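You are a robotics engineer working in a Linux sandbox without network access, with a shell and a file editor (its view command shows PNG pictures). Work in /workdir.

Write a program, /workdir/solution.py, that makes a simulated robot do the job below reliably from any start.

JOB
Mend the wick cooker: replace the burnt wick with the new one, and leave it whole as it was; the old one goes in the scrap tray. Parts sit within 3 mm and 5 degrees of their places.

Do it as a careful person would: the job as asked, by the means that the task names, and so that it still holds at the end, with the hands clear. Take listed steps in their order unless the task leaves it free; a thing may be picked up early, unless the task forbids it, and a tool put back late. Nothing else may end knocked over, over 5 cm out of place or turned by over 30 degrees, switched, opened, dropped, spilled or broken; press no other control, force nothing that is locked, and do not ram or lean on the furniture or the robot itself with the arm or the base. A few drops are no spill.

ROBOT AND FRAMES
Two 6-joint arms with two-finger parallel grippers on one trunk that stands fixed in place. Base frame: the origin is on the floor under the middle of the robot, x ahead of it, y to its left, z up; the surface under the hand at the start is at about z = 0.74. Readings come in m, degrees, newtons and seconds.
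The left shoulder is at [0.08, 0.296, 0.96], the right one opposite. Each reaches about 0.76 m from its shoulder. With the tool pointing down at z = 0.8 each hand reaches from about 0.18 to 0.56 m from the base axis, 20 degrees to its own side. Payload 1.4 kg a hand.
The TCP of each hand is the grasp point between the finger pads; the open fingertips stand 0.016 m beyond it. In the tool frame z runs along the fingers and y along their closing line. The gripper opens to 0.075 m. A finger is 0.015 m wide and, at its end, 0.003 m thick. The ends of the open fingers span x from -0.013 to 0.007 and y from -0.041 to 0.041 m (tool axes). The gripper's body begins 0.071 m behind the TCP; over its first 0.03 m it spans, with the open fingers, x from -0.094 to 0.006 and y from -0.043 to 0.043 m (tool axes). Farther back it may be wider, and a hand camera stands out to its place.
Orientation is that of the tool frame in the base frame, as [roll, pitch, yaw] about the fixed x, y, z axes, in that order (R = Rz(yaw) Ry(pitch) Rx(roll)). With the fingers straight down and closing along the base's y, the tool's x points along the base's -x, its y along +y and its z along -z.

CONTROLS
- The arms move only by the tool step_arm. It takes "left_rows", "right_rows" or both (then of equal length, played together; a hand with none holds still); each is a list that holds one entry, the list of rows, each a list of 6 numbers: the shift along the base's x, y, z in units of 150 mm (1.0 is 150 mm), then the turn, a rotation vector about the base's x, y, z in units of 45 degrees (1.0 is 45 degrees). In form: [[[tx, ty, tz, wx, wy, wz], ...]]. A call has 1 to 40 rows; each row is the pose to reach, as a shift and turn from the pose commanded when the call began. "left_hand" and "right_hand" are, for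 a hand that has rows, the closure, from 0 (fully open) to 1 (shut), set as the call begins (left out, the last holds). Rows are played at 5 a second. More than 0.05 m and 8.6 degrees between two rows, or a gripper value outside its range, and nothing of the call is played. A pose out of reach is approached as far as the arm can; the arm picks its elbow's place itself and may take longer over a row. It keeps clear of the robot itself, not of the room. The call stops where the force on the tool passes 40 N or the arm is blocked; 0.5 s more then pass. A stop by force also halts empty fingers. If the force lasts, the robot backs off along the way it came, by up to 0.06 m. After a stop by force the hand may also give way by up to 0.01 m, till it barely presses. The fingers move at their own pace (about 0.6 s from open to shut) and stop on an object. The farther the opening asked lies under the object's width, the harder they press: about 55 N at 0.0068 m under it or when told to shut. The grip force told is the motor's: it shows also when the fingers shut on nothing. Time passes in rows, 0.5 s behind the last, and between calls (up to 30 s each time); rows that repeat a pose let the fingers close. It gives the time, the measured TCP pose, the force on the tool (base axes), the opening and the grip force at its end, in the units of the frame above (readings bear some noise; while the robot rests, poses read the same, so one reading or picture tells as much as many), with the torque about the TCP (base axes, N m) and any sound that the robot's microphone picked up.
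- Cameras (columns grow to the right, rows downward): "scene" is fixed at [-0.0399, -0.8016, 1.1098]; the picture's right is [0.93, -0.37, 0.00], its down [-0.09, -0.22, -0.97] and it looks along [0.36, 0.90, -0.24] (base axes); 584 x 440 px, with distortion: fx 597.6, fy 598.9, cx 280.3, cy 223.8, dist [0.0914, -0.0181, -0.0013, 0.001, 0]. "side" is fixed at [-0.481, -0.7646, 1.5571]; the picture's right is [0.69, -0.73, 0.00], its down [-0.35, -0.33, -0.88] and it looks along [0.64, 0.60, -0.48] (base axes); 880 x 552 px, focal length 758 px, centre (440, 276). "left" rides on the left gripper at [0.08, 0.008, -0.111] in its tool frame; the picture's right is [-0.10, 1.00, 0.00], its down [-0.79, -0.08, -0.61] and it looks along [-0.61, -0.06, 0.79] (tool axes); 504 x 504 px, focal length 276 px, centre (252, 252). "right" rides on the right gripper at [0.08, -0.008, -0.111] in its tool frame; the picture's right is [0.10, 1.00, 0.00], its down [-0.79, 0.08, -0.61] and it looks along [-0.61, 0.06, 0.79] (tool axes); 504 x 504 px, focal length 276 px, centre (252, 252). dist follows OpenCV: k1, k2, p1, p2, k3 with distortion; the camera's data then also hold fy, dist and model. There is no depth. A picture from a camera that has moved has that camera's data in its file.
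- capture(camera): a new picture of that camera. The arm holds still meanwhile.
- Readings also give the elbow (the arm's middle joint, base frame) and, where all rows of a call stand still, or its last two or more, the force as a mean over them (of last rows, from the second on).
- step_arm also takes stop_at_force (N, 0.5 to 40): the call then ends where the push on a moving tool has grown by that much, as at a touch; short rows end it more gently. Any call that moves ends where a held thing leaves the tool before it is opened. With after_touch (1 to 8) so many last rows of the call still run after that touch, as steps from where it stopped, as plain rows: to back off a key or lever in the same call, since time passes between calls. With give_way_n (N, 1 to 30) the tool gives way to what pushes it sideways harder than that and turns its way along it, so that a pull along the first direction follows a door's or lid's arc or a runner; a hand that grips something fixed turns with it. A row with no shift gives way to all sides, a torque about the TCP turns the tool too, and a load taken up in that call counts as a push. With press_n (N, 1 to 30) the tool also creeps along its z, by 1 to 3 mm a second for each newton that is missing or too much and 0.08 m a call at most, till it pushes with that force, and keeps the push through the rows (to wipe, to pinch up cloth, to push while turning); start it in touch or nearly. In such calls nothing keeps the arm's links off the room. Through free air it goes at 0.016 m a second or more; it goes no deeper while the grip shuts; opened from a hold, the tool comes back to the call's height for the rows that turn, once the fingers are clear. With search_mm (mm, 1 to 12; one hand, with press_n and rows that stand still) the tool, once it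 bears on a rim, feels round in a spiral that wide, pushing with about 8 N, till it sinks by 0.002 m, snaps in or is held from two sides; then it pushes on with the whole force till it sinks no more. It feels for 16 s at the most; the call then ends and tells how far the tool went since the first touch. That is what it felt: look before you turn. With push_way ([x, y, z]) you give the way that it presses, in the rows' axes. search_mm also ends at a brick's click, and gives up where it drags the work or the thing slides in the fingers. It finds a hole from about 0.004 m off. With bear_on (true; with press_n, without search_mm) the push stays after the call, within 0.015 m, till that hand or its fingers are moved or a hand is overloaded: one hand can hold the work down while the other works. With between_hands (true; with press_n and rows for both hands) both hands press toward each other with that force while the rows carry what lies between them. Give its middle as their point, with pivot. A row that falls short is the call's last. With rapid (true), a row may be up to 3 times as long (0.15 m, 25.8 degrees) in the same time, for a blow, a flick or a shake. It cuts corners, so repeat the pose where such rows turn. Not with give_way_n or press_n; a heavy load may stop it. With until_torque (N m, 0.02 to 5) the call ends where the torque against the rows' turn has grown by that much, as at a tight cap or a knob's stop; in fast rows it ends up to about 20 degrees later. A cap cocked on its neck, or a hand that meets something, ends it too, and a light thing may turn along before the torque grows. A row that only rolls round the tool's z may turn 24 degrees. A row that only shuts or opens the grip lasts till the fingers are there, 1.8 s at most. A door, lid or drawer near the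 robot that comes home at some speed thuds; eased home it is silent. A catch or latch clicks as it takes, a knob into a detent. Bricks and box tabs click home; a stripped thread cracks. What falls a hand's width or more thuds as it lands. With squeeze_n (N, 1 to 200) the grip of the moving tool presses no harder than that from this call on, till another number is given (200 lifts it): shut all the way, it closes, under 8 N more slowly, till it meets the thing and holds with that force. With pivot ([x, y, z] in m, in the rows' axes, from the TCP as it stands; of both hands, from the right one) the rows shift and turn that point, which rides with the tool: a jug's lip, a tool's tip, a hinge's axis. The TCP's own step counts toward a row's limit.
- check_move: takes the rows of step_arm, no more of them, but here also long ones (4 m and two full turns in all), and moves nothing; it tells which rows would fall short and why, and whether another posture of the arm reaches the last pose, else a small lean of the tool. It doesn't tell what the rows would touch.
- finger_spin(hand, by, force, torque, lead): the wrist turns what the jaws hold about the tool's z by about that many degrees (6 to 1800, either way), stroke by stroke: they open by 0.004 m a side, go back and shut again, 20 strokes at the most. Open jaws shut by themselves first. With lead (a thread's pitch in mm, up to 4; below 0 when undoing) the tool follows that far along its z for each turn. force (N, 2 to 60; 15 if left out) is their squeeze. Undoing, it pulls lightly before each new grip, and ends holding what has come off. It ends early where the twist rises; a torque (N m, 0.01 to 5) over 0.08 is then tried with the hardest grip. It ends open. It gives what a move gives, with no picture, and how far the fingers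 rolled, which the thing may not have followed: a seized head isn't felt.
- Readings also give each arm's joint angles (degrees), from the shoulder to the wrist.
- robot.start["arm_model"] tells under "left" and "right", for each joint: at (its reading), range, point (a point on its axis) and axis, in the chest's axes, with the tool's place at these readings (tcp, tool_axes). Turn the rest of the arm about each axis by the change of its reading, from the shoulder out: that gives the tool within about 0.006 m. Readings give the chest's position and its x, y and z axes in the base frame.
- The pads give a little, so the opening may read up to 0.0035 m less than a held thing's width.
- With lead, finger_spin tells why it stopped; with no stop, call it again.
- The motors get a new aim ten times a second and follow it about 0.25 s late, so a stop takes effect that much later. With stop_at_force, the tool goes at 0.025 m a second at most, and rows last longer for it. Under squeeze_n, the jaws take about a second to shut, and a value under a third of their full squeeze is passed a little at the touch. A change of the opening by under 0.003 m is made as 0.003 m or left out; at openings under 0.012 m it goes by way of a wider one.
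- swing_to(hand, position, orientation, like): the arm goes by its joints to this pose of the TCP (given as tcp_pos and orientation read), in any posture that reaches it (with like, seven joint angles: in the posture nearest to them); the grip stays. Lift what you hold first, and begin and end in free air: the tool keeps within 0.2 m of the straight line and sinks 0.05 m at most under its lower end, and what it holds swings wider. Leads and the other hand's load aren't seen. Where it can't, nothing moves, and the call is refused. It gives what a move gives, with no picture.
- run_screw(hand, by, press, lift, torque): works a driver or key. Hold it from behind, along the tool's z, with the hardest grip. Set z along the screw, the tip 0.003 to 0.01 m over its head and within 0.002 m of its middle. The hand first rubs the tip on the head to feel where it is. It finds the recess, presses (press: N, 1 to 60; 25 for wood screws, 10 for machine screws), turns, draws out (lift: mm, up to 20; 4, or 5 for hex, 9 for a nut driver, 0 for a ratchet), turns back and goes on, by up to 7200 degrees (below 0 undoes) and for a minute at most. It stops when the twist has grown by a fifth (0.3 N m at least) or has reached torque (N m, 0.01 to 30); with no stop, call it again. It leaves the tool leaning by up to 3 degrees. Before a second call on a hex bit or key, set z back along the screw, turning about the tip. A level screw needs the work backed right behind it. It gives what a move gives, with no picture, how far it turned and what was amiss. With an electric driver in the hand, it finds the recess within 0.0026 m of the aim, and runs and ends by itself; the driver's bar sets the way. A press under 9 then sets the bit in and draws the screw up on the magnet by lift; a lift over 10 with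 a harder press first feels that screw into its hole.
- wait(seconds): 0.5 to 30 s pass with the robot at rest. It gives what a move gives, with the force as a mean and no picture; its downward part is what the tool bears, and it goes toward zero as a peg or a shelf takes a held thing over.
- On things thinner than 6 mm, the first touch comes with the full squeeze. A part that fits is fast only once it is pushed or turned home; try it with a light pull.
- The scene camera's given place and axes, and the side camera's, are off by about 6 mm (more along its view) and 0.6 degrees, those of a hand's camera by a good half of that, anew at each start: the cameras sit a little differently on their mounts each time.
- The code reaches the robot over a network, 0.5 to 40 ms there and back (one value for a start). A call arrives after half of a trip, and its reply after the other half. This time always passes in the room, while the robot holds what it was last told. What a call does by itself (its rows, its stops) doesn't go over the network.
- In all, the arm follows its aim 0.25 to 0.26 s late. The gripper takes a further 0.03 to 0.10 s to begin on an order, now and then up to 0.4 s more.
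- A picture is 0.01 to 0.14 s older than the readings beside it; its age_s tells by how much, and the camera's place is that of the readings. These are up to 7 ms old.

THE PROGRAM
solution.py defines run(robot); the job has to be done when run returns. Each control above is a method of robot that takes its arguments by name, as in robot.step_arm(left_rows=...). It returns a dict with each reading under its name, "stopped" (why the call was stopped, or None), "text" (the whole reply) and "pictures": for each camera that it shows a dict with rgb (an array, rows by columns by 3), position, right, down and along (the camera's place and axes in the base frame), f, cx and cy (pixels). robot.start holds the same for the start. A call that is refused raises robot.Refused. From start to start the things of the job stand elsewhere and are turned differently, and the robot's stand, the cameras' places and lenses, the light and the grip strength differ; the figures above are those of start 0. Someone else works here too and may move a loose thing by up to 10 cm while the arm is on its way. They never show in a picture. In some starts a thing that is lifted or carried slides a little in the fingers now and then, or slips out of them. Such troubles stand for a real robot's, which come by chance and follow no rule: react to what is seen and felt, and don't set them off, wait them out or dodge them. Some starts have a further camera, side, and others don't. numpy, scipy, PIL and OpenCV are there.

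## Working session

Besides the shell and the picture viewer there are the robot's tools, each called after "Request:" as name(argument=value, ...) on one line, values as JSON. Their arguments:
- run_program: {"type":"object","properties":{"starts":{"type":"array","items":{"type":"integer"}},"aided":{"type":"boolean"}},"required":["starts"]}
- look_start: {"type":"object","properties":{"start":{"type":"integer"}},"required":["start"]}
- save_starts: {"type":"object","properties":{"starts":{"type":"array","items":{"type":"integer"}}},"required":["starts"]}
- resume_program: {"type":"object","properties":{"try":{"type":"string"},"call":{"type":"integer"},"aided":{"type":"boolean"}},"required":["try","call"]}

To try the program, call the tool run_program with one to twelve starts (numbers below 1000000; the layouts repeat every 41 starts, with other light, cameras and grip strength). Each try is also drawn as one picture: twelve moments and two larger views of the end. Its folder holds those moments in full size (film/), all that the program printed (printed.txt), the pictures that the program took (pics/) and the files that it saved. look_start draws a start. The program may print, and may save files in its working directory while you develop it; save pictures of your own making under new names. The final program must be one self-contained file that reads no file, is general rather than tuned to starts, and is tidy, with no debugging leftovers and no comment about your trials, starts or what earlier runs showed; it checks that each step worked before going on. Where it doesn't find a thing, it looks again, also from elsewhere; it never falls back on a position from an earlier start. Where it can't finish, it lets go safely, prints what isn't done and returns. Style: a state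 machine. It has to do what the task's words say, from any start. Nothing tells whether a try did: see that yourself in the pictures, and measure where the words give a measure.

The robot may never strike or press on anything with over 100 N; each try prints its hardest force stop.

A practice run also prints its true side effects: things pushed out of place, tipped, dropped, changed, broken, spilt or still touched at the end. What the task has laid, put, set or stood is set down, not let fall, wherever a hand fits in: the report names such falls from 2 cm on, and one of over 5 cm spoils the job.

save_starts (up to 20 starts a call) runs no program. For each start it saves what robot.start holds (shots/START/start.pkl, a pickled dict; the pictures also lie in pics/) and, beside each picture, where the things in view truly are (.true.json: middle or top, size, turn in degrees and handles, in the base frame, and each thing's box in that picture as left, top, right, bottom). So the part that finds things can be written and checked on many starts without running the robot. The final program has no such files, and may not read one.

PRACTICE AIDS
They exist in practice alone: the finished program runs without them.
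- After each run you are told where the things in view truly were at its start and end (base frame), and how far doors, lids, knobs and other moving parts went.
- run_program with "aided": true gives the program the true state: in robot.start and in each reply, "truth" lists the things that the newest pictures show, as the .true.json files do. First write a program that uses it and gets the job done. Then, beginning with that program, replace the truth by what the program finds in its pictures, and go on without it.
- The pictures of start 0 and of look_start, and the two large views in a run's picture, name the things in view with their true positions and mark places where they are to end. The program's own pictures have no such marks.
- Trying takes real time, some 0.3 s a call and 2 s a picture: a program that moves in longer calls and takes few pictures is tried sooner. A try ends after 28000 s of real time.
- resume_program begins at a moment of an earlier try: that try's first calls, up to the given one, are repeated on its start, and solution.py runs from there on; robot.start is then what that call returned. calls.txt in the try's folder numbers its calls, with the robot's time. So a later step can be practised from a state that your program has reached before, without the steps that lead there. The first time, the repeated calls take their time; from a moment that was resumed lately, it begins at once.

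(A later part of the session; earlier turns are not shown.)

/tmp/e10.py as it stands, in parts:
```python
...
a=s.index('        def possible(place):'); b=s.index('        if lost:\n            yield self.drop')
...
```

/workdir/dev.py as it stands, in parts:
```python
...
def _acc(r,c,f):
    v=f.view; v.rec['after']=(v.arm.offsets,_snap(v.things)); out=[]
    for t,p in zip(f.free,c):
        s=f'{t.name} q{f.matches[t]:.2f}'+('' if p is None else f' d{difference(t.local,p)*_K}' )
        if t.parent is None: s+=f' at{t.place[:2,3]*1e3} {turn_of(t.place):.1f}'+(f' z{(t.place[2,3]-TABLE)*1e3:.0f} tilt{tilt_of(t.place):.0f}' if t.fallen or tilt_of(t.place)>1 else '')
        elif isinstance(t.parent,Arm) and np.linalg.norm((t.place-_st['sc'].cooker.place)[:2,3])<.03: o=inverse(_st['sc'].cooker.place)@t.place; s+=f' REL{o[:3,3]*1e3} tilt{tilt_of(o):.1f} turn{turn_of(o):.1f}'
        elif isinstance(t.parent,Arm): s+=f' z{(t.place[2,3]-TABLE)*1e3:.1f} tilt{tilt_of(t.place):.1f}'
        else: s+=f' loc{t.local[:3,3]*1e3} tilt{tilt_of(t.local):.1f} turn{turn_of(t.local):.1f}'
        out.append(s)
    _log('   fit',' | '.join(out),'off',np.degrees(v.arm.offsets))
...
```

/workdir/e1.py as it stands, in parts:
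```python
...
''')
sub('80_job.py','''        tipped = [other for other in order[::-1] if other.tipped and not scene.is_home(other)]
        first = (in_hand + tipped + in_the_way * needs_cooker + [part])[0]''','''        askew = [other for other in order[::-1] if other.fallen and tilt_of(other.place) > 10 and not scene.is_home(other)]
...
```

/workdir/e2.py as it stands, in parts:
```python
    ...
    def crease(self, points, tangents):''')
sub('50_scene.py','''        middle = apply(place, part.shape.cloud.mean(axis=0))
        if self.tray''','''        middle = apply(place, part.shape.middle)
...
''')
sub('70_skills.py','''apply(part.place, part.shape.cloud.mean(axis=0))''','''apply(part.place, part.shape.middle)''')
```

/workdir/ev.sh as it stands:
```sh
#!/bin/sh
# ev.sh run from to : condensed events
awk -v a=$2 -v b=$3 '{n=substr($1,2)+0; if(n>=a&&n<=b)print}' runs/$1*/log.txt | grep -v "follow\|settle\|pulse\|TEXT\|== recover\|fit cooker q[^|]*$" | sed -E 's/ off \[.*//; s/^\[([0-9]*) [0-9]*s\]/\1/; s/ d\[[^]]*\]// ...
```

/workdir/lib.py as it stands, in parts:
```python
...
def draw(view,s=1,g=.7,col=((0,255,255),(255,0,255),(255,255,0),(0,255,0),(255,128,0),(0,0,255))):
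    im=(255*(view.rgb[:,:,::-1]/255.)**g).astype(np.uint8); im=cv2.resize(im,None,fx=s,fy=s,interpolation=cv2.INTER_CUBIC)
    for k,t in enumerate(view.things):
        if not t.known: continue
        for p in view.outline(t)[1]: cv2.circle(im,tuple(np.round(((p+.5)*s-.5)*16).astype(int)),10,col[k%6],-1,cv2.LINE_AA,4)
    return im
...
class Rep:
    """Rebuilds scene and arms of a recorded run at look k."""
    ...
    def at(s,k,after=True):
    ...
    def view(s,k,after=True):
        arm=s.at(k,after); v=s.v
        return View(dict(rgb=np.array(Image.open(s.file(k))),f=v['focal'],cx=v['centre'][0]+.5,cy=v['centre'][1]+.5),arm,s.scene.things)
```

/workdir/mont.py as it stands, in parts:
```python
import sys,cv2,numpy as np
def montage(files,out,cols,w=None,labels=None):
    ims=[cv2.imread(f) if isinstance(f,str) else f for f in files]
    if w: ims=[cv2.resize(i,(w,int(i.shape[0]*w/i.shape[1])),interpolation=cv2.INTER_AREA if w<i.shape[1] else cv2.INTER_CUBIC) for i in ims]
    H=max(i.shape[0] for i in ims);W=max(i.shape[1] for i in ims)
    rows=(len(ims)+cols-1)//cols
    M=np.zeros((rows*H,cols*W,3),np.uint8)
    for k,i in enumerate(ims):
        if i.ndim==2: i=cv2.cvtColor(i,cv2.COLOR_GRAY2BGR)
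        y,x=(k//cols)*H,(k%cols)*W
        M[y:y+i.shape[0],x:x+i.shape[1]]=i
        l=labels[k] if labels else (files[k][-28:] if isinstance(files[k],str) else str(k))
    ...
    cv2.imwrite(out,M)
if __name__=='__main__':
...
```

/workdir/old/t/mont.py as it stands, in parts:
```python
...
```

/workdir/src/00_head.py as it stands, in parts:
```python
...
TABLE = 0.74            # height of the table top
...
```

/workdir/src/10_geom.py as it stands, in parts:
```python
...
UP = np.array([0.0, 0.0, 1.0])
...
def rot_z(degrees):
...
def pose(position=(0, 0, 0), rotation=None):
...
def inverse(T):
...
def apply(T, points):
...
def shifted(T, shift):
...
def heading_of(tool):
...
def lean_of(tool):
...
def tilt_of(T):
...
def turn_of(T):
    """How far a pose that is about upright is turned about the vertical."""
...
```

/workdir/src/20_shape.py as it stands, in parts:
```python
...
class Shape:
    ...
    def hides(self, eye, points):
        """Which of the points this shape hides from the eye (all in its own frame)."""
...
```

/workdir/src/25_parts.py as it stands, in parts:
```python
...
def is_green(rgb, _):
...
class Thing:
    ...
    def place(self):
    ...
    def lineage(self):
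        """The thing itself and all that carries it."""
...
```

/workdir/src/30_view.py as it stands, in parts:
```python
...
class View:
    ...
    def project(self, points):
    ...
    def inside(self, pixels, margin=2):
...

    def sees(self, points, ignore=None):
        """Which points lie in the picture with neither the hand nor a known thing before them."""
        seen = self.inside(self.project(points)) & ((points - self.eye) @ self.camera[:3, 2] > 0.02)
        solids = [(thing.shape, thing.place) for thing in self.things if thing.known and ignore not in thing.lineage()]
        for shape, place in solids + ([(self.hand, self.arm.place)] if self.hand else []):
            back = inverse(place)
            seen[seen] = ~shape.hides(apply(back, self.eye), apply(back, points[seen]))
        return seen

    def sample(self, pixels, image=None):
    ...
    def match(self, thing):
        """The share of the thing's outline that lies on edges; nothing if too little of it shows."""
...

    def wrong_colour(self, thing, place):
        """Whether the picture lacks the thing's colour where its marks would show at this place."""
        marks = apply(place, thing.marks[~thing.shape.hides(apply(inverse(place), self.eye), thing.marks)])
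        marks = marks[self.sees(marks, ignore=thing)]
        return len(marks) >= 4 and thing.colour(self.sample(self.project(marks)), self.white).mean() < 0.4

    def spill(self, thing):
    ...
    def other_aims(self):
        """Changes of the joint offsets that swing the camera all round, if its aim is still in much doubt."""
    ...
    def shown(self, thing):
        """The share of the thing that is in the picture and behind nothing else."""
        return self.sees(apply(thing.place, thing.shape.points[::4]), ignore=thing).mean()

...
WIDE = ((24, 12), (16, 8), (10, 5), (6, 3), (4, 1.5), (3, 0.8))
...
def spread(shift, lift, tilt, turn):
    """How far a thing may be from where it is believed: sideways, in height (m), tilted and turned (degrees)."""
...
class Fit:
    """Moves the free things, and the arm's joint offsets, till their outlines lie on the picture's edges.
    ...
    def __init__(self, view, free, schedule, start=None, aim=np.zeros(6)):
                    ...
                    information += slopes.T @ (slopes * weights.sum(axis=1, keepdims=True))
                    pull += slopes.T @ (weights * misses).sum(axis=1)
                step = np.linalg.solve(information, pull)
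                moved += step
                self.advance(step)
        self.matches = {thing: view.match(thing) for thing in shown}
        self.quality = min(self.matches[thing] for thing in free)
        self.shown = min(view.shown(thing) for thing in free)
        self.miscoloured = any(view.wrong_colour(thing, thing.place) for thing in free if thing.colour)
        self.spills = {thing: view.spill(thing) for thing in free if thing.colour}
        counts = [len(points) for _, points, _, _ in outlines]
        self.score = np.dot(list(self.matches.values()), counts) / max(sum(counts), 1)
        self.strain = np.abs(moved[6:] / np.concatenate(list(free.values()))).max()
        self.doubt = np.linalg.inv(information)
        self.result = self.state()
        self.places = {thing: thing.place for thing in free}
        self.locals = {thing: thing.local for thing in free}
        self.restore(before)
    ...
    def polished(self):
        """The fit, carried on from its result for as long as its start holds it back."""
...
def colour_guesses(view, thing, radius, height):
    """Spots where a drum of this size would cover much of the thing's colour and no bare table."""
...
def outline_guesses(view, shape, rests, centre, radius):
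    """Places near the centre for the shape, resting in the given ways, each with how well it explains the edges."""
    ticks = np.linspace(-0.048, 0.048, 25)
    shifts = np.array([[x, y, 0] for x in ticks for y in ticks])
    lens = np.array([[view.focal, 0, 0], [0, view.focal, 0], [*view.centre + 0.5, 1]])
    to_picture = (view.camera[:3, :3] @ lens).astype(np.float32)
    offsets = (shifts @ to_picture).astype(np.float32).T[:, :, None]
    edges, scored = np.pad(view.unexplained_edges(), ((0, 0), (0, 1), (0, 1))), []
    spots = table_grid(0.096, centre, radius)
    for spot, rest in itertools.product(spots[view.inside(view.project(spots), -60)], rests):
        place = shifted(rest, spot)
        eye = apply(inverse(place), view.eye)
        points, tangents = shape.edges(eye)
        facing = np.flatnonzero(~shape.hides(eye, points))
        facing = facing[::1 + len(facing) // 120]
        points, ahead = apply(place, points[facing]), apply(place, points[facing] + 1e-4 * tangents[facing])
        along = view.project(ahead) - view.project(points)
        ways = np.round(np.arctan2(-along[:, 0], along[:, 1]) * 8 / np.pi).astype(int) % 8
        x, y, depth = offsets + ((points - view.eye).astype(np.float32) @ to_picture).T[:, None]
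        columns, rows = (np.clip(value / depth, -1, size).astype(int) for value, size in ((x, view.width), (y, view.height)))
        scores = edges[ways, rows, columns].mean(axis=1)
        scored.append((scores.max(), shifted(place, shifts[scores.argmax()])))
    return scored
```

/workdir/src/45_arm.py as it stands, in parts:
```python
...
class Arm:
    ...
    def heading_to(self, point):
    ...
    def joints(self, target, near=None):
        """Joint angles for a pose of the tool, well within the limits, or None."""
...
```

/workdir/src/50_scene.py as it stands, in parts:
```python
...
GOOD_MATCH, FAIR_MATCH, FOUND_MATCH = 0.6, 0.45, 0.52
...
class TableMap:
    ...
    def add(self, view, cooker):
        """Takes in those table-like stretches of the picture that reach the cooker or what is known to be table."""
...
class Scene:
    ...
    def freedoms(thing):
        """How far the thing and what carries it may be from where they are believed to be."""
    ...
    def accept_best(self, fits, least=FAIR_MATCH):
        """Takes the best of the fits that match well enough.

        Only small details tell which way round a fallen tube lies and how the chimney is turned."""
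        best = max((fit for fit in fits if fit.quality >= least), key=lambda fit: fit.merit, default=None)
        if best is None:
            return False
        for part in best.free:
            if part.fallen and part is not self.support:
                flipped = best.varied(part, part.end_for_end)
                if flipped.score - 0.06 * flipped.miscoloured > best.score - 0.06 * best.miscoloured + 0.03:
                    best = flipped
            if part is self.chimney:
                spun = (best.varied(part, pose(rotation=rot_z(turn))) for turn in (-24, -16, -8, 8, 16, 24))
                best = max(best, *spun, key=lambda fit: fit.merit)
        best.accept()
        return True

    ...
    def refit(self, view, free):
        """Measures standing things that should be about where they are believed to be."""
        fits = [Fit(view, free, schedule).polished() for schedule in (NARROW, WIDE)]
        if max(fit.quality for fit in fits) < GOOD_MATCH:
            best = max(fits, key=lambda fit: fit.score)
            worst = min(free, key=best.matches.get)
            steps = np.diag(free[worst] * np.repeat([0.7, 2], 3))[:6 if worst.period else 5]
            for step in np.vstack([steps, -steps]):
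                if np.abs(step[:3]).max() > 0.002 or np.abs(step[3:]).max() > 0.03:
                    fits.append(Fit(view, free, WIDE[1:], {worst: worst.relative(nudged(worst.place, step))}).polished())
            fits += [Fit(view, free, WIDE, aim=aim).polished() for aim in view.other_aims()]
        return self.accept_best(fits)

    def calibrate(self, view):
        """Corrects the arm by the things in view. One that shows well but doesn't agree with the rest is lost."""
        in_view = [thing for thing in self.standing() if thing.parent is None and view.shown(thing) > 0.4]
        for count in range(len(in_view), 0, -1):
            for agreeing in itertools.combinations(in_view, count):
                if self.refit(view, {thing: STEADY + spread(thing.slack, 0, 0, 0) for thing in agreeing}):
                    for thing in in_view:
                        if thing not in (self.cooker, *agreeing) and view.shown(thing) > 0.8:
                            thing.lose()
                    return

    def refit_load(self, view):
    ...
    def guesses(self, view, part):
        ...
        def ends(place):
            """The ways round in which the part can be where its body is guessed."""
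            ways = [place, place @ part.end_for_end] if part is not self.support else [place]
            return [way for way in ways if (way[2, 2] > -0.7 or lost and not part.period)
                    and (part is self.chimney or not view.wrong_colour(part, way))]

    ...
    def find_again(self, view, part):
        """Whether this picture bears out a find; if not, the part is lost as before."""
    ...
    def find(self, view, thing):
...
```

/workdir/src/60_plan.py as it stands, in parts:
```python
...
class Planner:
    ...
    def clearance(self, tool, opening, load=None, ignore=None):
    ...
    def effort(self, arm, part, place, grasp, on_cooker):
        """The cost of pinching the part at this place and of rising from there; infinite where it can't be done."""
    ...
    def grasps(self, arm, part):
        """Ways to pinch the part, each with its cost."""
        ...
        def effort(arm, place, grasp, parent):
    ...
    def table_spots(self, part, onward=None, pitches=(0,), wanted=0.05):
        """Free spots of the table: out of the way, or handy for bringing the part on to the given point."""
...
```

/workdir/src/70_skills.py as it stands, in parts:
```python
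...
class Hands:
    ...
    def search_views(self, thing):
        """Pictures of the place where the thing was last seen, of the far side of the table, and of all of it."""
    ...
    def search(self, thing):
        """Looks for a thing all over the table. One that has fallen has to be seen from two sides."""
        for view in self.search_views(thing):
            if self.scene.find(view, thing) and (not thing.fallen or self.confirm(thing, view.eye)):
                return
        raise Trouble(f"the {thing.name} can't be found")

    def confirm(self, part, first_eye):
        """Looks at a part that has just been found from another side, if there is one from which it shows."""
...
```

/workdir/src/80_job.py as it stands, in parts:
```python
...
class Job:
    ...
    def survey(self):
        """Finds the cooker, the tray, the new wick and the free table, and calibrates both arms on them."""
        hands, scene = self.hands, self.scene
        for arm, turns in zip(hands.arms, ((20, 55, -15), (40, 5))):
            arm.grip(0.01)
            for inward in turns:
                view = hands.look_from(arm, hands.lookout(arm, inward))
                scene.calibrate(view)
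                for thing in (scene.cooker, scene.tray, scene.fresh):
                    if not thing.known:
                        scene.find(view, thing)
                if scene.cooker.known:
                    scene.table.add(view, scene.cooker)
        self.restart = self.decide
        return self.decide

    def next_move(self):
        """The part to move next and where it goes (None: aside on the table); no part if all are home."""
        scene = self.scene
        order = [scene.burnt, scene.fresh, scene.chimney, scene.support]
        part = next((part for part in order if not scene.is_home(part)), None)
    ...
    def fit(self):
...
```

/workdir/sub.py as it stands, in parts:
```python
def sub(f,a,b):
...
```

View /workdir/runs/018_start282/film.png

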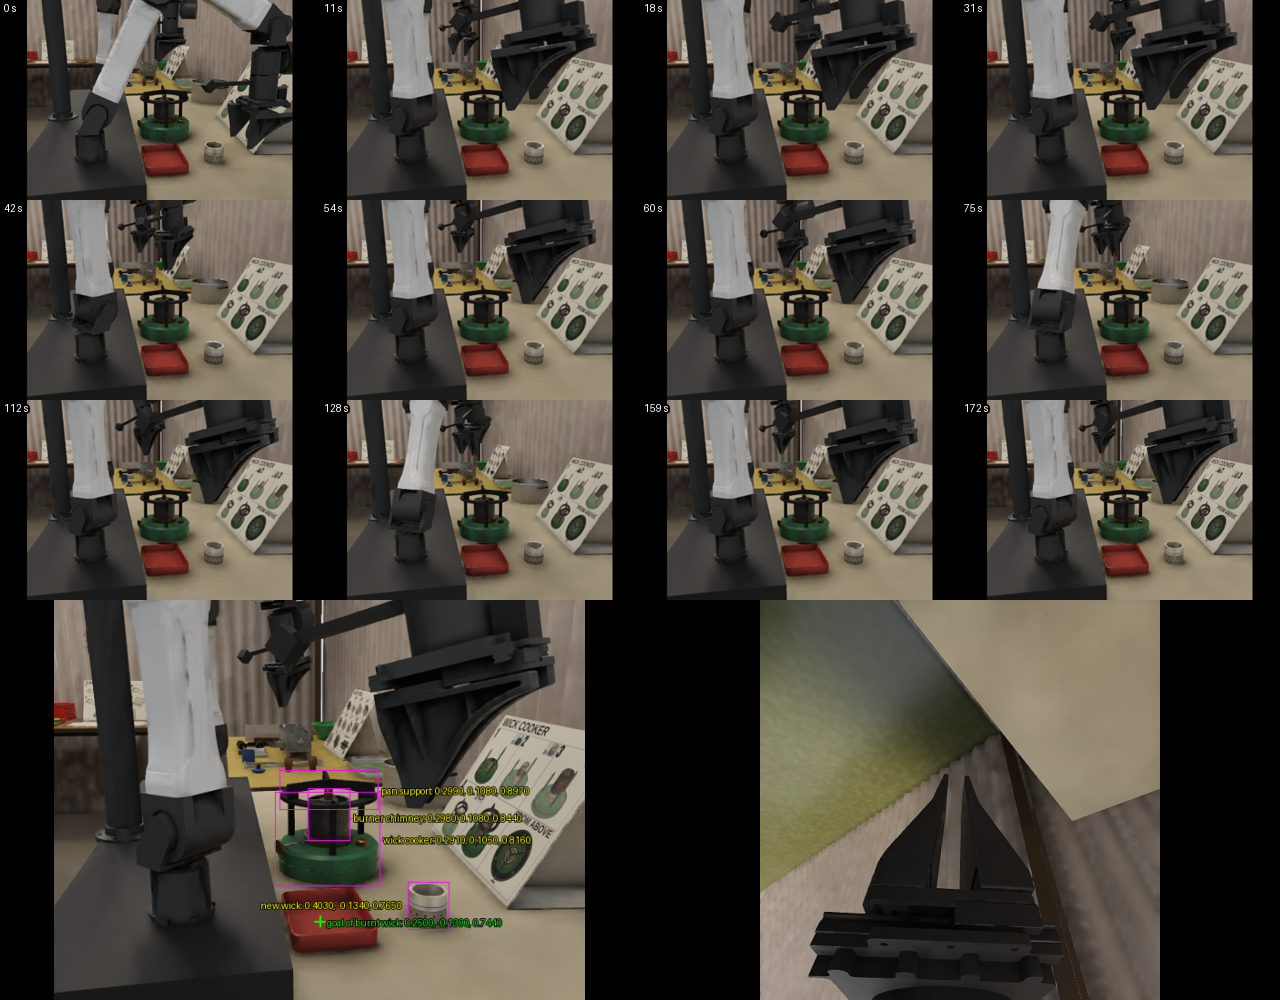

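```bash
cd /workdir && grep -m4 "fit cooker" runs/018_start282/log.txt | cut -c1-200; cat > t21.py <<'EOF'
from lib import *
r=Rep('018_start282'); r.at(8); pl=r.planner; sc=r.scene; p=sc.support
print('bare',sc.table.bare.sum(), sc.cooker.place[:3,3], turn_of(sc.cooker.place))
for arm in r.hands.arms:
    print(arm.side,'spots',[(round(g.cost,1),*(g.place[:2,3]*1e3).round()) for g in pl.table_spots(p)(arm)][:4])
    for c,g in sorted(pl.grasps(arm,p),key=lambda o:o[0]):
        T=p.place@g; q=arm.joints(T); q2=arm.joints(shifted(T,.06*UP))
        if round(lean_of(T)) in(10,20,35): print(arm.side,f'c{c:.1f} head{heading_of(T):.0f} ahead{arm.heading_to(p.place[:3,3]):.0f} lean{lean_of(T):.0f}',None if q is None else np.degrees(q).round(),q2 is not None,[round(pl.clearance(shifted(T,z*UP),p.opening,ignore=p)*1e3) for z in(0,.03,.06)],pl.effort(arm,p,p.place,g,True))
EOF
python3 t21.py; cat sim.py | head -40
```

```text
[18 42s]    fit cooker q0.58 at[297.4 105.8] 55.1 off [-0.1 0.0 0.2 0.8 1.0 -1.6]
[24 60s]    fit cooker q0.49 d[0.9 -0.7 -0.0 -0.0 -0.0 1.2] at[298.3 105.1] -63.6 off [0.2 3.0 -1.6 2.6 2.4 -0.8]
[27 75s]    fit cooker q0.47 d[0.1 2.5 0.0 -0.0 0.0 0.2] at[298.4 107.6] -63.4 off [0.3 0.4 0.2 0.8 1.1 -3.1]
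[28 75s]    fit cooker q0.46 d[-0.1 -0.1 0.0 -0.0 -0.0 -0.0] at[298.3 107.4] -63.5 off [0.2 0.4 0.2 0.8 1.1 -3.1]
bare 431 [0.3  0.11 0.74] -64.86070420182496
left spots []
left c0.0 head-35 ahead-39 lean20 [ 39.   5. 116.  39.  92.   4.] True [11, 19, 40] 0.0
left c0.5 head-35 ahead-39 lean10 [ 39.  14. 105.  51.  91.   4.] True [13, 22, 40] 0.014293193609049267
left c1.1 head-35 ahead-39 lean35 [ 40.  -7. 133.  19.  93.   4.] True [11, 25, 40] 0.0
left c2.5 head-95 ahead-39 lean20 [ 32.   2. 118.  50.  72. -61.] True [11, 30, 40] 0.00970066308940792
left c3.0 head-95 ahead-39 lean10 [ 37.   7. 114.  54.  82. -57.] True [13, 29, 40] 0.0011353384357144275
left c3.4 head25 ahead-39 lean20 [ 47.   5. 116.  53. 109.  71.] True [11, 30, 40] 0.015418221089511084
left c3.6 head-95 ahead-39 lean35 [ 23.  -1. 125.  44.  57. -68.] True [10, 31, 40] 0.004392380917839467
left c3.9 head25 ahead-39 lean10 [ 42.   7. 113.  56.  99.  66.] True [13, 29, 40] 0.015418221089510077
left c4.5 head25 ahead-39 lean35 [ 56.   3. 120.  51. 125.  80.] True [10, 31, 40] 0.01541822108951087
right spots []
right c0.5 head85 ahead60 lean20 [ 60.  42.  63.  56.  82. -24.] True [11, 19, 40] 0.45413516326790504
right c1.0 head25 ahead60 lean20 [ 63.  33.  79.  52. 102.  36.] True [11, 30, 40] 0.015418221089511084
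right c1.0 head85 ahead60 lean10 [ 61.  57.  36.  78.  86. -23.] False [13, 22, 40] inf
right c1.5 head25 ahead60 lean10 [61. 42. 63. 67. 96. 35.] True [13, 29, 40] 0.45503861760619235
right c1.7 head85 ahead60 lean35 [ 57.  29.  89.  30.  74. -23.] True [11, 25, 40] 0.058111515378770615
right c2.1 head25 ahead60 lean35 [ 67.  23.  97.  32. 113.  36.] True [10, 31, 40] 0.01541822108951087
from lib import *
def setup(s):
    T=truth(s); R=Fake(s); h=Hands(R); sc=h.scene
    for a in h.arms: a.picture()
    P=lambda n,y:pose([*T[n]['centre'][:2],TABLE],rot_z(T[y]['yaw']))
    sc.cooker.local=P('burner chimney','wick cooker'); sc.tray.local=P('scrap tray','scrap tray'); sc.fresh.local=P('new wick','new wick')
    c=sc.cooker.place[:3,3]; X=sc.table.points
    sc.table.bare=(X[...,0]>sc.tray.place[0,3]-.1)&(abs(X[...,1])<.6)&(X[...,0]<.75)&~((X[...,0]>c[0]+.18)&(abs(X[...,1]-c[1]+.05)<.22))
    return h
def setq(arm,q): arm.reading=q-arm.offsets; arm.calibrate(arm.offsets)
def carry(h,part,p):
    """simulates pick, lift and the carry; returns foot path or None"""
    sc,arm=h.scene,p.arm
    tool=part.place@p.grasp; q=arm.joints(tool); onc=part.parent is sc.cooker and not part.tipped
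    setq(arm,q); part.put(part.place,arm); arm.load=part; arm.opening=part.width
    setq(arm,arm.joints(shifted(tool,(part.clear-part.seat if onc else .035)*UP),q))
    hover=part.clear-part.seat if p.parent is sc.cooker else .035 if p.parent is None else .055
    t=time.time(); legs=h.planner.route(arm,shifted(p.place,hover*UP)@p.grasp); t=time.time()-t
    pts=None if legs is None else np.array([(arm.chain.forward(q)[0]@part.local)[:3,3] for q in [arm.q]+[q for l in legs for q in l]])
    arm.load=None; part.put(p.place,p.parent)
    return pts,t,legs
```

```bash
cd /workdir && cat > t22.py <<'EOF'
from lib import *
r=Rep('018_start282'); ims=[]
for k in (4,5,6,7,8):
    v=r.view(k); ims.append(draw(v,1,.6)); ims.append(np.dstack([is_green(v.smooth,0)*255,(v.patches>0)*255,0*v.patches]).astype(np.uint8))
    print(k,[ (g[:2,3]*1e3).round() for g in colour_guesses(v,r.scene.cooker,.095,.05)])
montage(ims[::2]+ims[1::2],'v/a.png',5,336,None)
v=r.view(4,False); sc=r.scene; ck=sc.cooker; ck.local=None
for guess in colour_guesses(v,ck,.095,.05):
  for turn in range(0,120,20):
    f=Fit(v,{ck:spread(0.04, 0.0003, 0.1, 20)},WIDE[:1]+WIDE,{ck:guess@pose(rotation=rot_z(turn))}); print(turn,f.places[ck][:2,3]*1e3,f'shown{f.shown:.2f} sc{f.score:.2f} q{f.quality:.2f}',f.miscoloured)
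EOF
python3 t22.py
```

```text
4 [array([310.,  95.])]
5 [array([285.,  95.])]
6 [array([315., 130.])]
7 [array([295.,  95.])]
8 []
0 [290.71 111.74] shown1.00 sc0.44 q0.47 False
20 [290.94 111.75] shown1.00 sc0.43 q0.45 True
40 [290.21 111.57] shown1.00 sc0.68 q0.63 True
60 [290.84 111.85] shown1.00 sc0.68 q0.63 True
80 [291.48 112.11] shown1.00 sc0.68 q0.63 True
100 [290.09 111.7 ] shown1.00 sc0.44 q0.48 True
```

View /workdir/v/a.png

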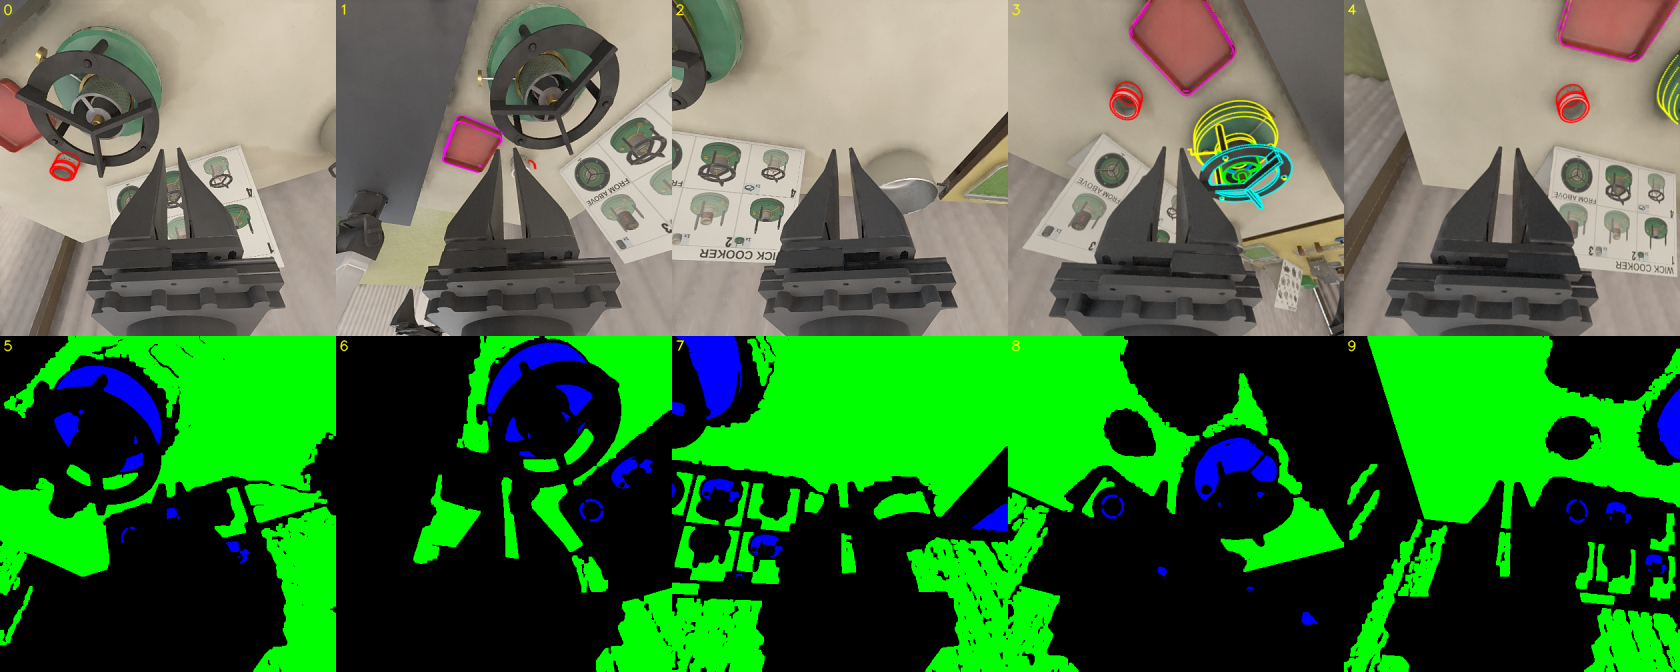

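```bash
cd /workdir && echo 283; ./ev.sh 018_start283 0 400 170 | grep -A12 "isn't where" | head -24; echo 280; ./ev.sh 018_start280 0 400 190 | grep -B3 -A3 "cooker isn't where" | head -30
```

```text
283
166 !!TROUBLE the chimney isn't where it was
167 == search chimney
168 LOOK 53 left [361 409 932] :fit chimney q0.70 at[748 180] 16 z47 tilt93
171 LOOK 54 left [616 245 958] :nofit []
173 LOOK 55 left [292 374 995] :fit chimney q0.65 at[348 318] 35 z-0 tilt0
176 LOOK 56 right [271 183 980] :fit chimney q0.87 at[346 311] 52 z88 tilt179
176 plan chimney NONE
176 !!TROUBLE there is no way to move the chimney
176 == search chimney
177 LOOK 57 right [272 182 978] :fit chimney q0.87 at[342 312] 39 z87 tilt179
180 LOOK 58 left [263 299 978] :nofit []
182 LOOK 59 left [270 299 995] :fit chimney q0.73 at[348 317] -72 z0 tilt0
185 LOOK 60 right [272 183 983] :fit chimney q0.87 at[346 312] 41 z87 tilt179
280
63 == pick right burnt wick 
69 grip r 0.075 -> 0.075
70 LOOK 25 right [409 100 885] :nofit ['cooker', 'burnt wick'] [0.09, 0.08, 0.08, 0.06, 0.06, 0.03] :nofit ['cooker'] [0.14, 0.12, 0.1, 0.08, 0.07, 0.07]
70 !!TROUBLE the cooker isn't where it was
71 == search cooker
72 LOOK 26 right [410 99 922] :nofit ['cooker'] [0.42]
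77 LOOK 27 left [336 136 994]
--
77 == pick right burnt wick 
81 grip r 0.075 -> 0.075
82 LOOK 28 right [402 96 886] :nofit ['cooker', 'burnt wick'] [0.1, 0.09, 0.09, 0.06, 0.06, 0.05] :nofit ['cooker'] [0.12, 0.09, 0.09, 0.05, 0.05, 0.05]
82 !!TROUBLE the cooker isn't where it was
83 == search cooker
84 LOOK 29 right [403 95 923] :nofit []
88 LOOK 30 left [338 133 994]
--
252 plan chimney left cost 0 lean 20 swing -17 to cooker [441 107 794]
252 == seat left 
255 LOOK 80 left [440 109 973] :fit chimney q0.71 REL[0 0 134] tilt0 turn-0.3 :nofit ['cooker'] [0.42, 0.26, 0.2, 0.15, 0.13, 0.12]
255 !!TROUBLE the cooker isn't where it was
256 grip l 0 -> 0.0146
257 LOOK 81 left [440 109 974]
Traceback (most recent call last):
```

```bash
cd /workdir && cat vw.py; cat > t23.py <<'EOF'
from lib import *
ims=[];lab=[]
for a in sys.argv[1:]:
    run,ks=a.split(':'); r=Rep(run)
    for k in ks.split(','):
        v=r.view(int(k.rstrip('b')),not k.endswith('b')); ims.append(draw(v,2,.6)); lab.append(f'{run[9:]} {k}')
n=min(4,len(ims)); montage(ims,'v/a.png',n,min(1680//n,600),lab)
EOF
python3 t23.py 018_start283:52b,53,55,56 018_start280:24,25b,80b,27; ./ev.sh 018_start283 158 166 200;  grep -A3 "LOOK 2[34] " runs/018_start280/log.txt | cut -c1-220
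```

```text
from lib import *
# vw.py run:k[b] ...  (b = before the fit); crops round the middle
ims=[];lab=[]; R={}
box=eval(sys.argv[1]); S=int(sys.argv[2])
for a in sys.argv[3:]:
    run,ks=a.split(':'); r=R.setdefault(run,Rep(run))
    for k in ks.split(','):
        v=r.view(int(k.rstrip('bn')),after='b' not in k)
        if 'n' in k: v.things=[]
        im=draw(v,S,.55); x0,y0,x1,y1=[S*c for c in box]; ims.append(im[y0:y1,x0:x1]); lab.append(run[4:]+' '+k)
n=min(4,len(ims)) if len(ims)!=6 else 3
montage(ims,'v/a.png',n,min(1680//n,800),lab)
158 LOOK 50 left [467 141 830] :fit new wick q0.82 REL[-0 -0 54] tilt0 turn176.6
159 grip l 0.075 -> 0.0749
161 LOOK 51 left [469 141 886] :fit new wick q0.84 loc[0 -1 55] tilt0 turn176.5
161 plan chimney left cost 0 lean 20 swing -1 to cooker [470 142 794]
161 == pick left chimney 
165 grip l 0.03 -> 0.0301
166 LOOK 52 left [359 410 891] :nofit ['chimney'] [0.07, 0.07, 0.04, 0.03, 0.02, 0.02]
166 !!TROUBLE the chimney isn't where it was
[60 127s] LOOK 23 left [258.2 -1.7 842.0]
[60 127s]    fit chimney q0.75 d[0.1 -0.0 0.0 0.0 0.1 0.0] z1.9 tilt0.1 off [-0.2 0.2 0.2 4.6 0.9 1.0]
[61 128s]   grip l 0.03 -> 0.0298
[62 131s]   follow l 7 err [1.0 -0.8 -0.2] jerr [-0.9 2.3 -2.3 -0.3 -0.8 -0.9] run [0.0 -4.9 -7.1 12.1 0.1 0.0]
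[63 131s] LOOK 24 left [259.2 -2.5 896.8]
[63 131s]    fit chimney q0.75 d[0.5 0.8 0.0 0.0 0.0 0.0] at[260.7 -4.3] -65.6 off [-0.2 0.3 0.5 4.2 1.2 1.2]
[63 131s]  plan burnt wick right cost 0.7 lean 25 swing -0 to scrap tray [359.6 -234.1 744.3]
[63 131s] == pick right burnt wick 
```

View /workdir/v/a.png

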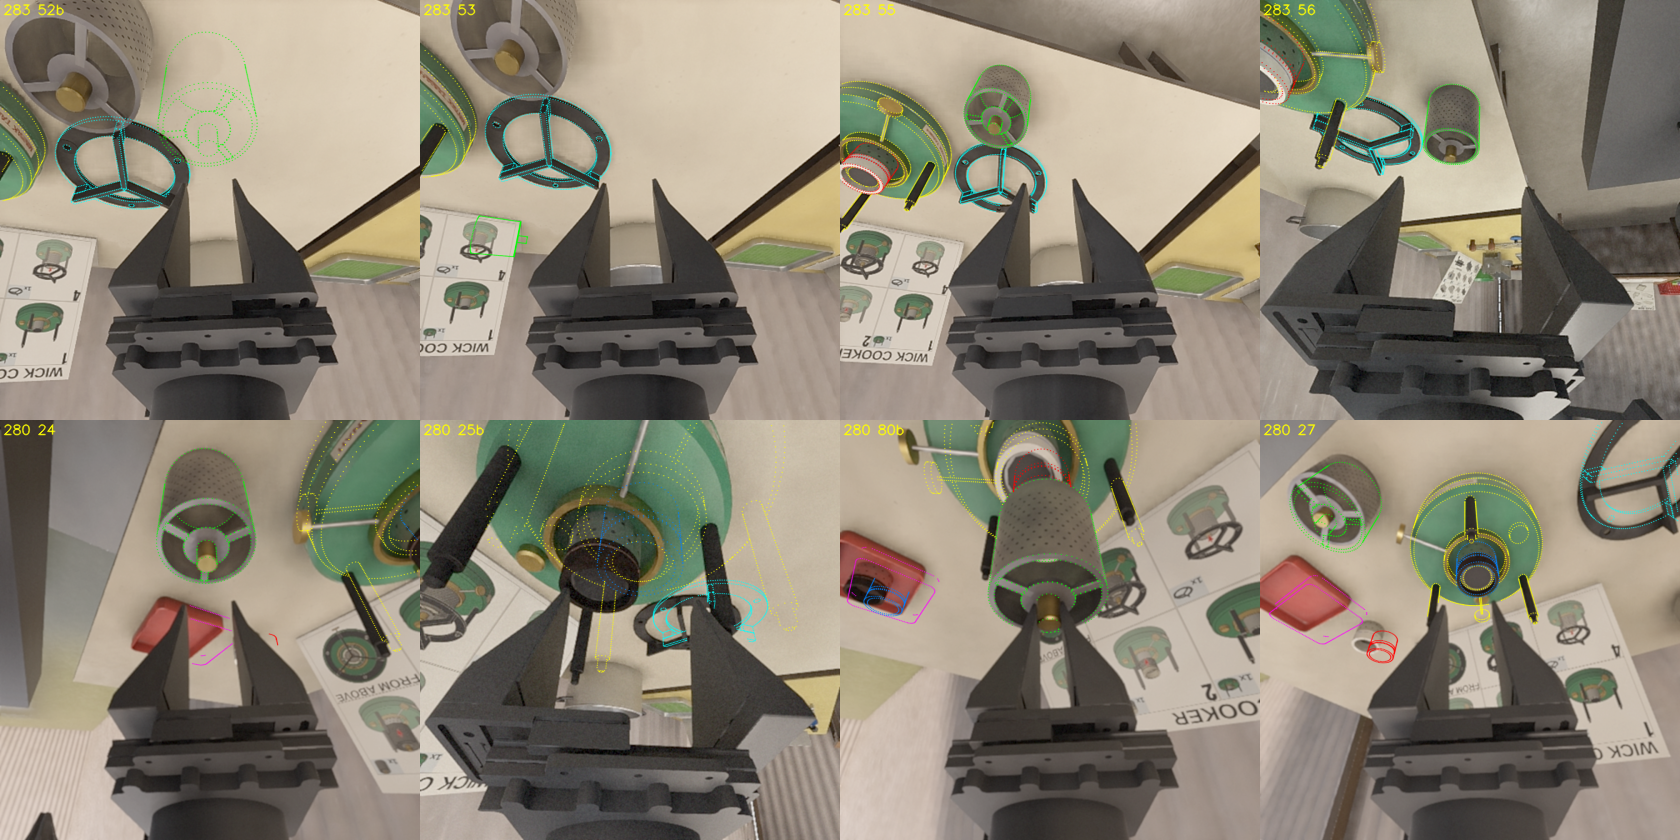

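```bash
cd /workdir && awk '{n=substr($1,2)+0; if(n>=8&&n<=90)print}' runs/018_start280/log.txt | grep "LOOK\|fit" | sed -E 's/ d\[[^]]*\]//g; s/ +/ /g' | awk '/LOOK/{printf "\n%s %s %s",$4,$5,$6; next}{$1="";$2="";printf "%s",$0}' | cut -c1-230 | awk 'NR<=9||NR>=20'; python3 t23.py 018_start280:4,5,6,7,8,26,29,30
```

```text
4 left [301.8  fit cooker q0.58 at[404.0 95.9] 61.7 off [0.0 0.4 0.1 3.7 1.3 -0.2]  nofit []  fit new wick q0.58 at[441.9 -213.4] 0.0 off [0.0 0.4 0.1 3.6 1.2 -0.1]
5 left [211.1  fit cooker q0.59 at[416.3 87.7] -58.2 off [-0.2 0.4 0.3 3.9 1.4 -0.3]  nofit []
6 left [307.2  nofit ['cooker'] [0.26, 0.23, 0.14, 0.13, 0.11, 0.1]  nofit []
7 right [256.1  fit new wick q0.72 at[504.4 -198.0] -0.0 off [-0.4 -1.0 0.0 -2.2 -0.4 1.2]  nofit []
8 right [319.9  fit cooker q0.62 at[440.3 99.4] -54.1 | new wick q0.62 at[498.5 -205.3] -0.0 off [-1.1 -1.8 0.8 -2.5 -0.5 2.1]  fit scrap tray q0.87 at[359.6 -234.1] 88.9 off [-1.4 -1.5 1.2 -3.2 -0.9 1.9]
9 left [454.9  fit cooker q0.68 at[413.5 110.4] -57.7 | pan support q0.74 loc[0.1 0.0 139.5] tilt0.1 turn-0.0 off [-0.2 0.3 0.2 4.2 0.5 0.4]
10 left [429.7  fit cooker q0.62 at[413.0 108.8] -57.6 | pan support q0.73 loc[0.1 0.1 139.7] tilt0.2 turn-0.0 off [-0.2 0.2 0.3 3.8 0.5 0.4]
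11 left [429.3  fit cooker q0.65 at[412.0 107.4] -57.7 | pan support q0.66 loc[0.1 0.1 139.6] tilt0.2 turn-0.0 off [-0.2 0.2 0.3 3.9 0.4 0.4]
22 left [258.4  fit chimney q0.80 z33.2 tilt0.2 off [-0.2 0.2 0.2 4.6 0.9 1.0]
23 left [258.2  fit chimney q0.75 z1.9 tilt0.1 off [-0.2 0.2 0.2 4.6 0.9 1.0]
24 left [259.2  fit chimney q0.75 at[260.7 -4.3] -65.6 off [-0.2 0.3 0.5 4.2 1.2 1.2]
25 right [409.3  nofit ['cooker', 'burnt wick'] [0.09, 0.08, 0.08, 0.06, 0.06, 0.03]  nofit ['cooker'] [0.14, 0.12, 0.1, 0.08, 0.07, 0.07]
26 right [410.6  nofit ['cooker'] [0.42]
27 left [336.1  fit cooker q0.64 at[410.6 103.4] 63.5 off [-0.1 0.1 0.3 4.1 1.6 1.6]
28 right [402.9  nofit ['cooker', 'burnt wick'] [0.1, 0.09, 0.09, 0.06, 0.06, 0.05]  nofit ['cooker'] [0.12, 0.09, 0.09, 0.05, 0.05, 0.05]
29 right [403.3  nofit []
30 left [338.4  fit cooker q0.64 at[411.2 104.3] 63.7 off [-0.1 0.1 0.3 4.0 1.7 1.7]
```

View /workdir/v/a.png

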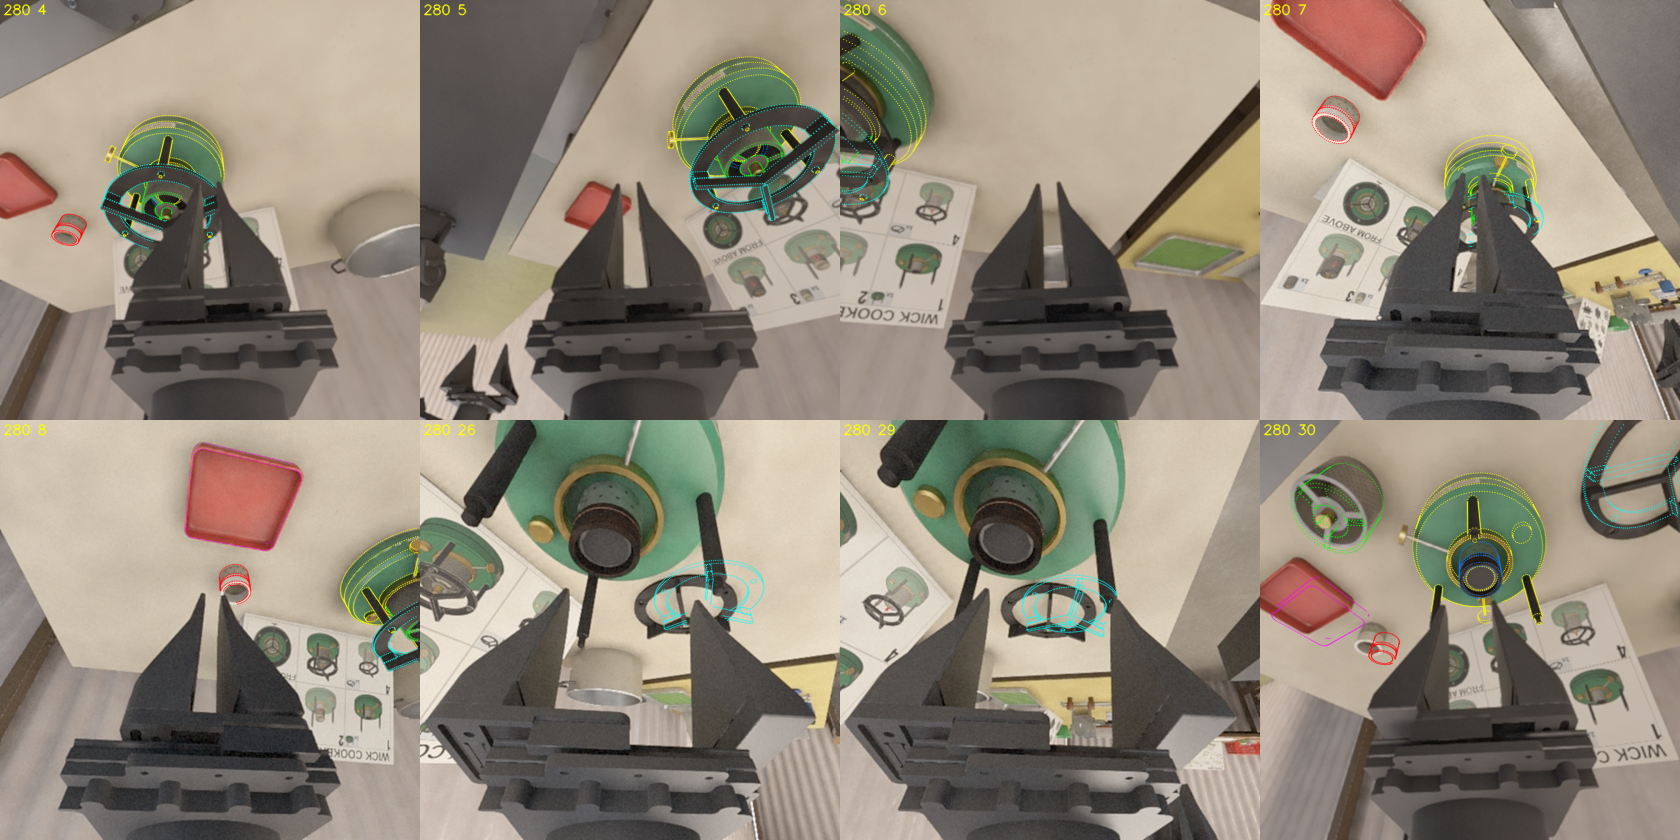

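```bash
cd /workdir && cat > e3.py <<'EOF'
from sub import sub
sub('30_view.py','''    def sees(self, points, ignore=None):
        """Which points lie in the picture with neither the hand nor a known thing before them."""
        seen = self.inside(self.project(points)) & ((points - self.eye) @ self.camera[:3, 2] > 0.02)
        solids = [(thing.shape, thing.place) for thing in self.things if thing.known and ignore not in thing.lineage()]
''','''    def sees(self, points, ignore=()):
        """Which points lie in the picture with neither the hand nor a known thing before them."""
        seen = self.inside(self.project(points)) & ((points - self.eye) @ self.camera[:3, 2] > 0.02)
        solids = [(thing.shape, thing.place) for thing in self.things if thing.known and thing not in ignore]
''')
sub('30_view.py','''    def wrong_colour(self, thing, place):
        """Whether the picture lacks the thing's colour where its marks would show at this place."""
        marks = apply(place, thing.marks[~thing.shape.hides(apply(inverse(place), self.eye), thing.marks)])
        marks = marks[self.sees(marks, ignore=thing)]
        return len(marks) >= 4 and thing.colour(self.sample(self.project(marks)), self.white).mean() < 0.4
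''','''    def colour_vote(self, thing, place):
        """1 if the thing's colour shows where its marks would be at this place, -1 if not, 0 if they'd be hidden."""
        marks = apply(place, thing.marks[~thing.shape.hides(apply(inverse(place), self.eye), thing.marks)])
        marks = marks[self.sees(marks, ignore=[thing])]
        if len(marks) < 4:
            return 0
        return 1 if thing.colour(self.sample(self.project(marks)), self.white).mean() >= 0.4 else -1
''')
sub('30_view.py','''        return self.sees(apply(thing.place, thing.shape.points[::4]), ignore=thing).mean()''',
'''        own = [other for other in self.things if thing in other.lineage()]
        return self.sees(apply(thing.place, thing.shape.points[::4]), ignore=own).mean()''')
sub('30_view.py','''        self.miscoloured = any(view.wrong_colour(thing, thing.place) for thing in free if thing.colour)
''','''        self.votes = {thing: view.colour_vote(thing, thing.place) for thing in free if thing.colour}
        self.miscoloured = -1 in self.votes.values()
''')
sub('50_scene.py','''not view.wrong_colour(part, way))]''','''view.colour_vote(part, way) >= 0)]''')
sub('50_scene.py','''        Only small details tell which way round a fallen tube lies and how the chimney is turned."""''',
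'''        Only its stripe or its knob tells which way round a fallen tube lies, and its spokes how the chimney is turned."""''')
sub('50_scene.py','''                if flipped.score - 0.06 * flipped.miscoloured > best.score - 0.06 * best.miscoloured + 0.03:
                    best = flipped
''','''                by_knob = flipped.votes[part] > best.votes[part] and flipped.quality >= least
                if by_knob if part is self.chimney else flipped.score > best.score + 0.03:
                    best = flipped
''')
sub('50_scene.py','''            fits += [Fit(view, free, WIDE, aim=aim).polished() for aim in view.other_aims()]
        return self.accept_best(fits)
''','''            fits += [Fit(view, free, WIDE, aim=aim).polished() for aim in view.other_aims()]
        if max(fit.quality for fit in fits) < FOUND_MATCH:
            fits += [fit for fit in self.shifted_fits(view, free) if fit.quality > FOUND_MATCH and not fit.miscoloured]
        return self.accept_best(fits)

    @staticmethod
    def shifted_fits(view, free):
        """Fits that begin some centimetres aside, as far as the two arms can disagree on where a thing is."""
        base = next(iter(free)).lineage()[-1]
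        spot = np.r_[base.place[:2, 3], TABLE]
        turns = [pose(rotation=rot_z(turn)) @ shifted(base.place, -spot) for turn in (-6, 0, 6)]
        return [Fit(view, free, WIDE[1:], {base: place}).polished()
                for _, place in outline_guesses(view, base.shape, turns, spot, 0)]
''')
sub('70_skills.py','''        for view in self.search_views(thing):
            if self.scene.find(view, thing) and (not thing.fallen or self.confirm(thing, view.eye)):
                return
''','''        fallen = thing.fallen
        for view in self.search_views(thing):
            thing.fallen = fallen
            if self.scene.find(view, thing) and (not thing.fallen or self.confirm(thing, view.eye)):
                return
''')
sub('80_job.py','''        hands, scene = self.hands, self.scene
        for arm, turns in zip(hands.arms, ((20, 55, -15), (40, 5))):''','''        hands, scene, complete = self.hands, self.scene, True
        for arm, turns in zip(hands.arms, ((20, 55, -15), (40, 5))):''')
sub('80_job.py','''                if scene.cooker.known:
                    scene.table.add(view, scene.cooker)
        self.restart = self.decide
        return self.decide
''','''                if scene.cooker.known:
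                    scene.table.add(view, scene.cooker)
                complete &= scene.cooker.known
        if not scene.cooker.known:
            hands.search(scene.cooker)
        if complete:
            self.restart = self.decide
        return self.restart
''')
sub('/workdir/dev.py',"elif isinstance(t.parent,Arm) and np.linalg","elif isinstance(t.parent,Arm) and _st['sc'].cooker.known and np.linalg")
sub('30_view.py','''np.clip(value / depth, -1, size)''','''np.clip(value / np.maximum(depth, 1e-3), -1, size)''')
EOF
python3 e3.py; cat > t24.py <<'EOF'
from lib import *
r=Rep('018_start280'); sc=r.scene
for k in (25,28,80):
    v=r.view(k,False); t=time.time(); ok=sc.refit(v,sc.freedoms(sc.cooker if k==80 else sc.burnt)); print(k,ok,f'{time.time()-t:.1f}s',sc.cooker.place[:2,3]*1e3,turn_of(sc.cooker.place),v.match(sc.cooker))
r=Rep('018_start282'); sc=r.scene
for k in (4,5,6):
    v=r.view(k,False); sc.cooker.local=None; print(k,sc.find(v,sc.cooker),sc.cooker.known and sc.cooker.place[:2,3]*1e3)
r=Rep('018_start283'); sc=r.scene
for k in (56,60):
    v=r.view(k,False); print(sc.find_again(v,sc.chimney),tilt_of(sc.chimney.place))
# green share of the visible deck marks over all recorded looks
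out=[]
for d in sorted(glob.glob('runs/01[4678]*')):
    r=Rep(d[5:]); sc=r.scene
    for k in (4,5,7,8,9):
        v=r.view(k); ck=sc.cooker
        if not ck.known or 'after' not in r.v: continue
        m=apply(ck.place,ck.marks[~ck.shape.hides(apply(inverse(ck.place),v.eye),ck.marks)]); m=m[v.sees(m,[ck])]
        if len(m)>=4 and v.match(ck)>.45: c=v.sample(v.project(m)); out.append((is_green(c,0).mean(),np.median(c[:,1]/c[:,0]),d[9:],k))
print(len(out),[(round(a,2),round(float(b),2),c,k) for a,b,c,k in sorted(out)[:10]])
EOF
python3 t24.py
```

```text
25 True 1.8s [446.05  98.72] -53.41602203835223 0.7779750227928162
28 False 1.9s [410.61 103.45] -56.494858018477025 0.034115925431251526
80 True 1.0s [416.74 115.9 ] -54.822569154894374 0.7651541233062744
4 True [290.21 111.57]
5 True [287.92 109.01]
6 False False
True 0.6201781614692651
True 0.6653631106678813
105 [(np.float64(0.71), 1.41, 'start252', 9), (np.float64(0.75), 1.38, 'start254', 9), (np.float64(0.8), 1.62, 'start274', 4), (np.float64(0.8), 1.81, 'start278', 8), (np.float64(0.83), 1.75, 'start278', 5), (np.float64(0.86), 1.48, 'start215', 9), (np.float64(0.86), 1.61, 'start216', 9), (np.float64(0.86), 1.66, 'start282', 7), (np.float64(0.86), 1.91, 'start277', 9), (np.float64(0.88), 1.74, 'start228', 9)]
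```

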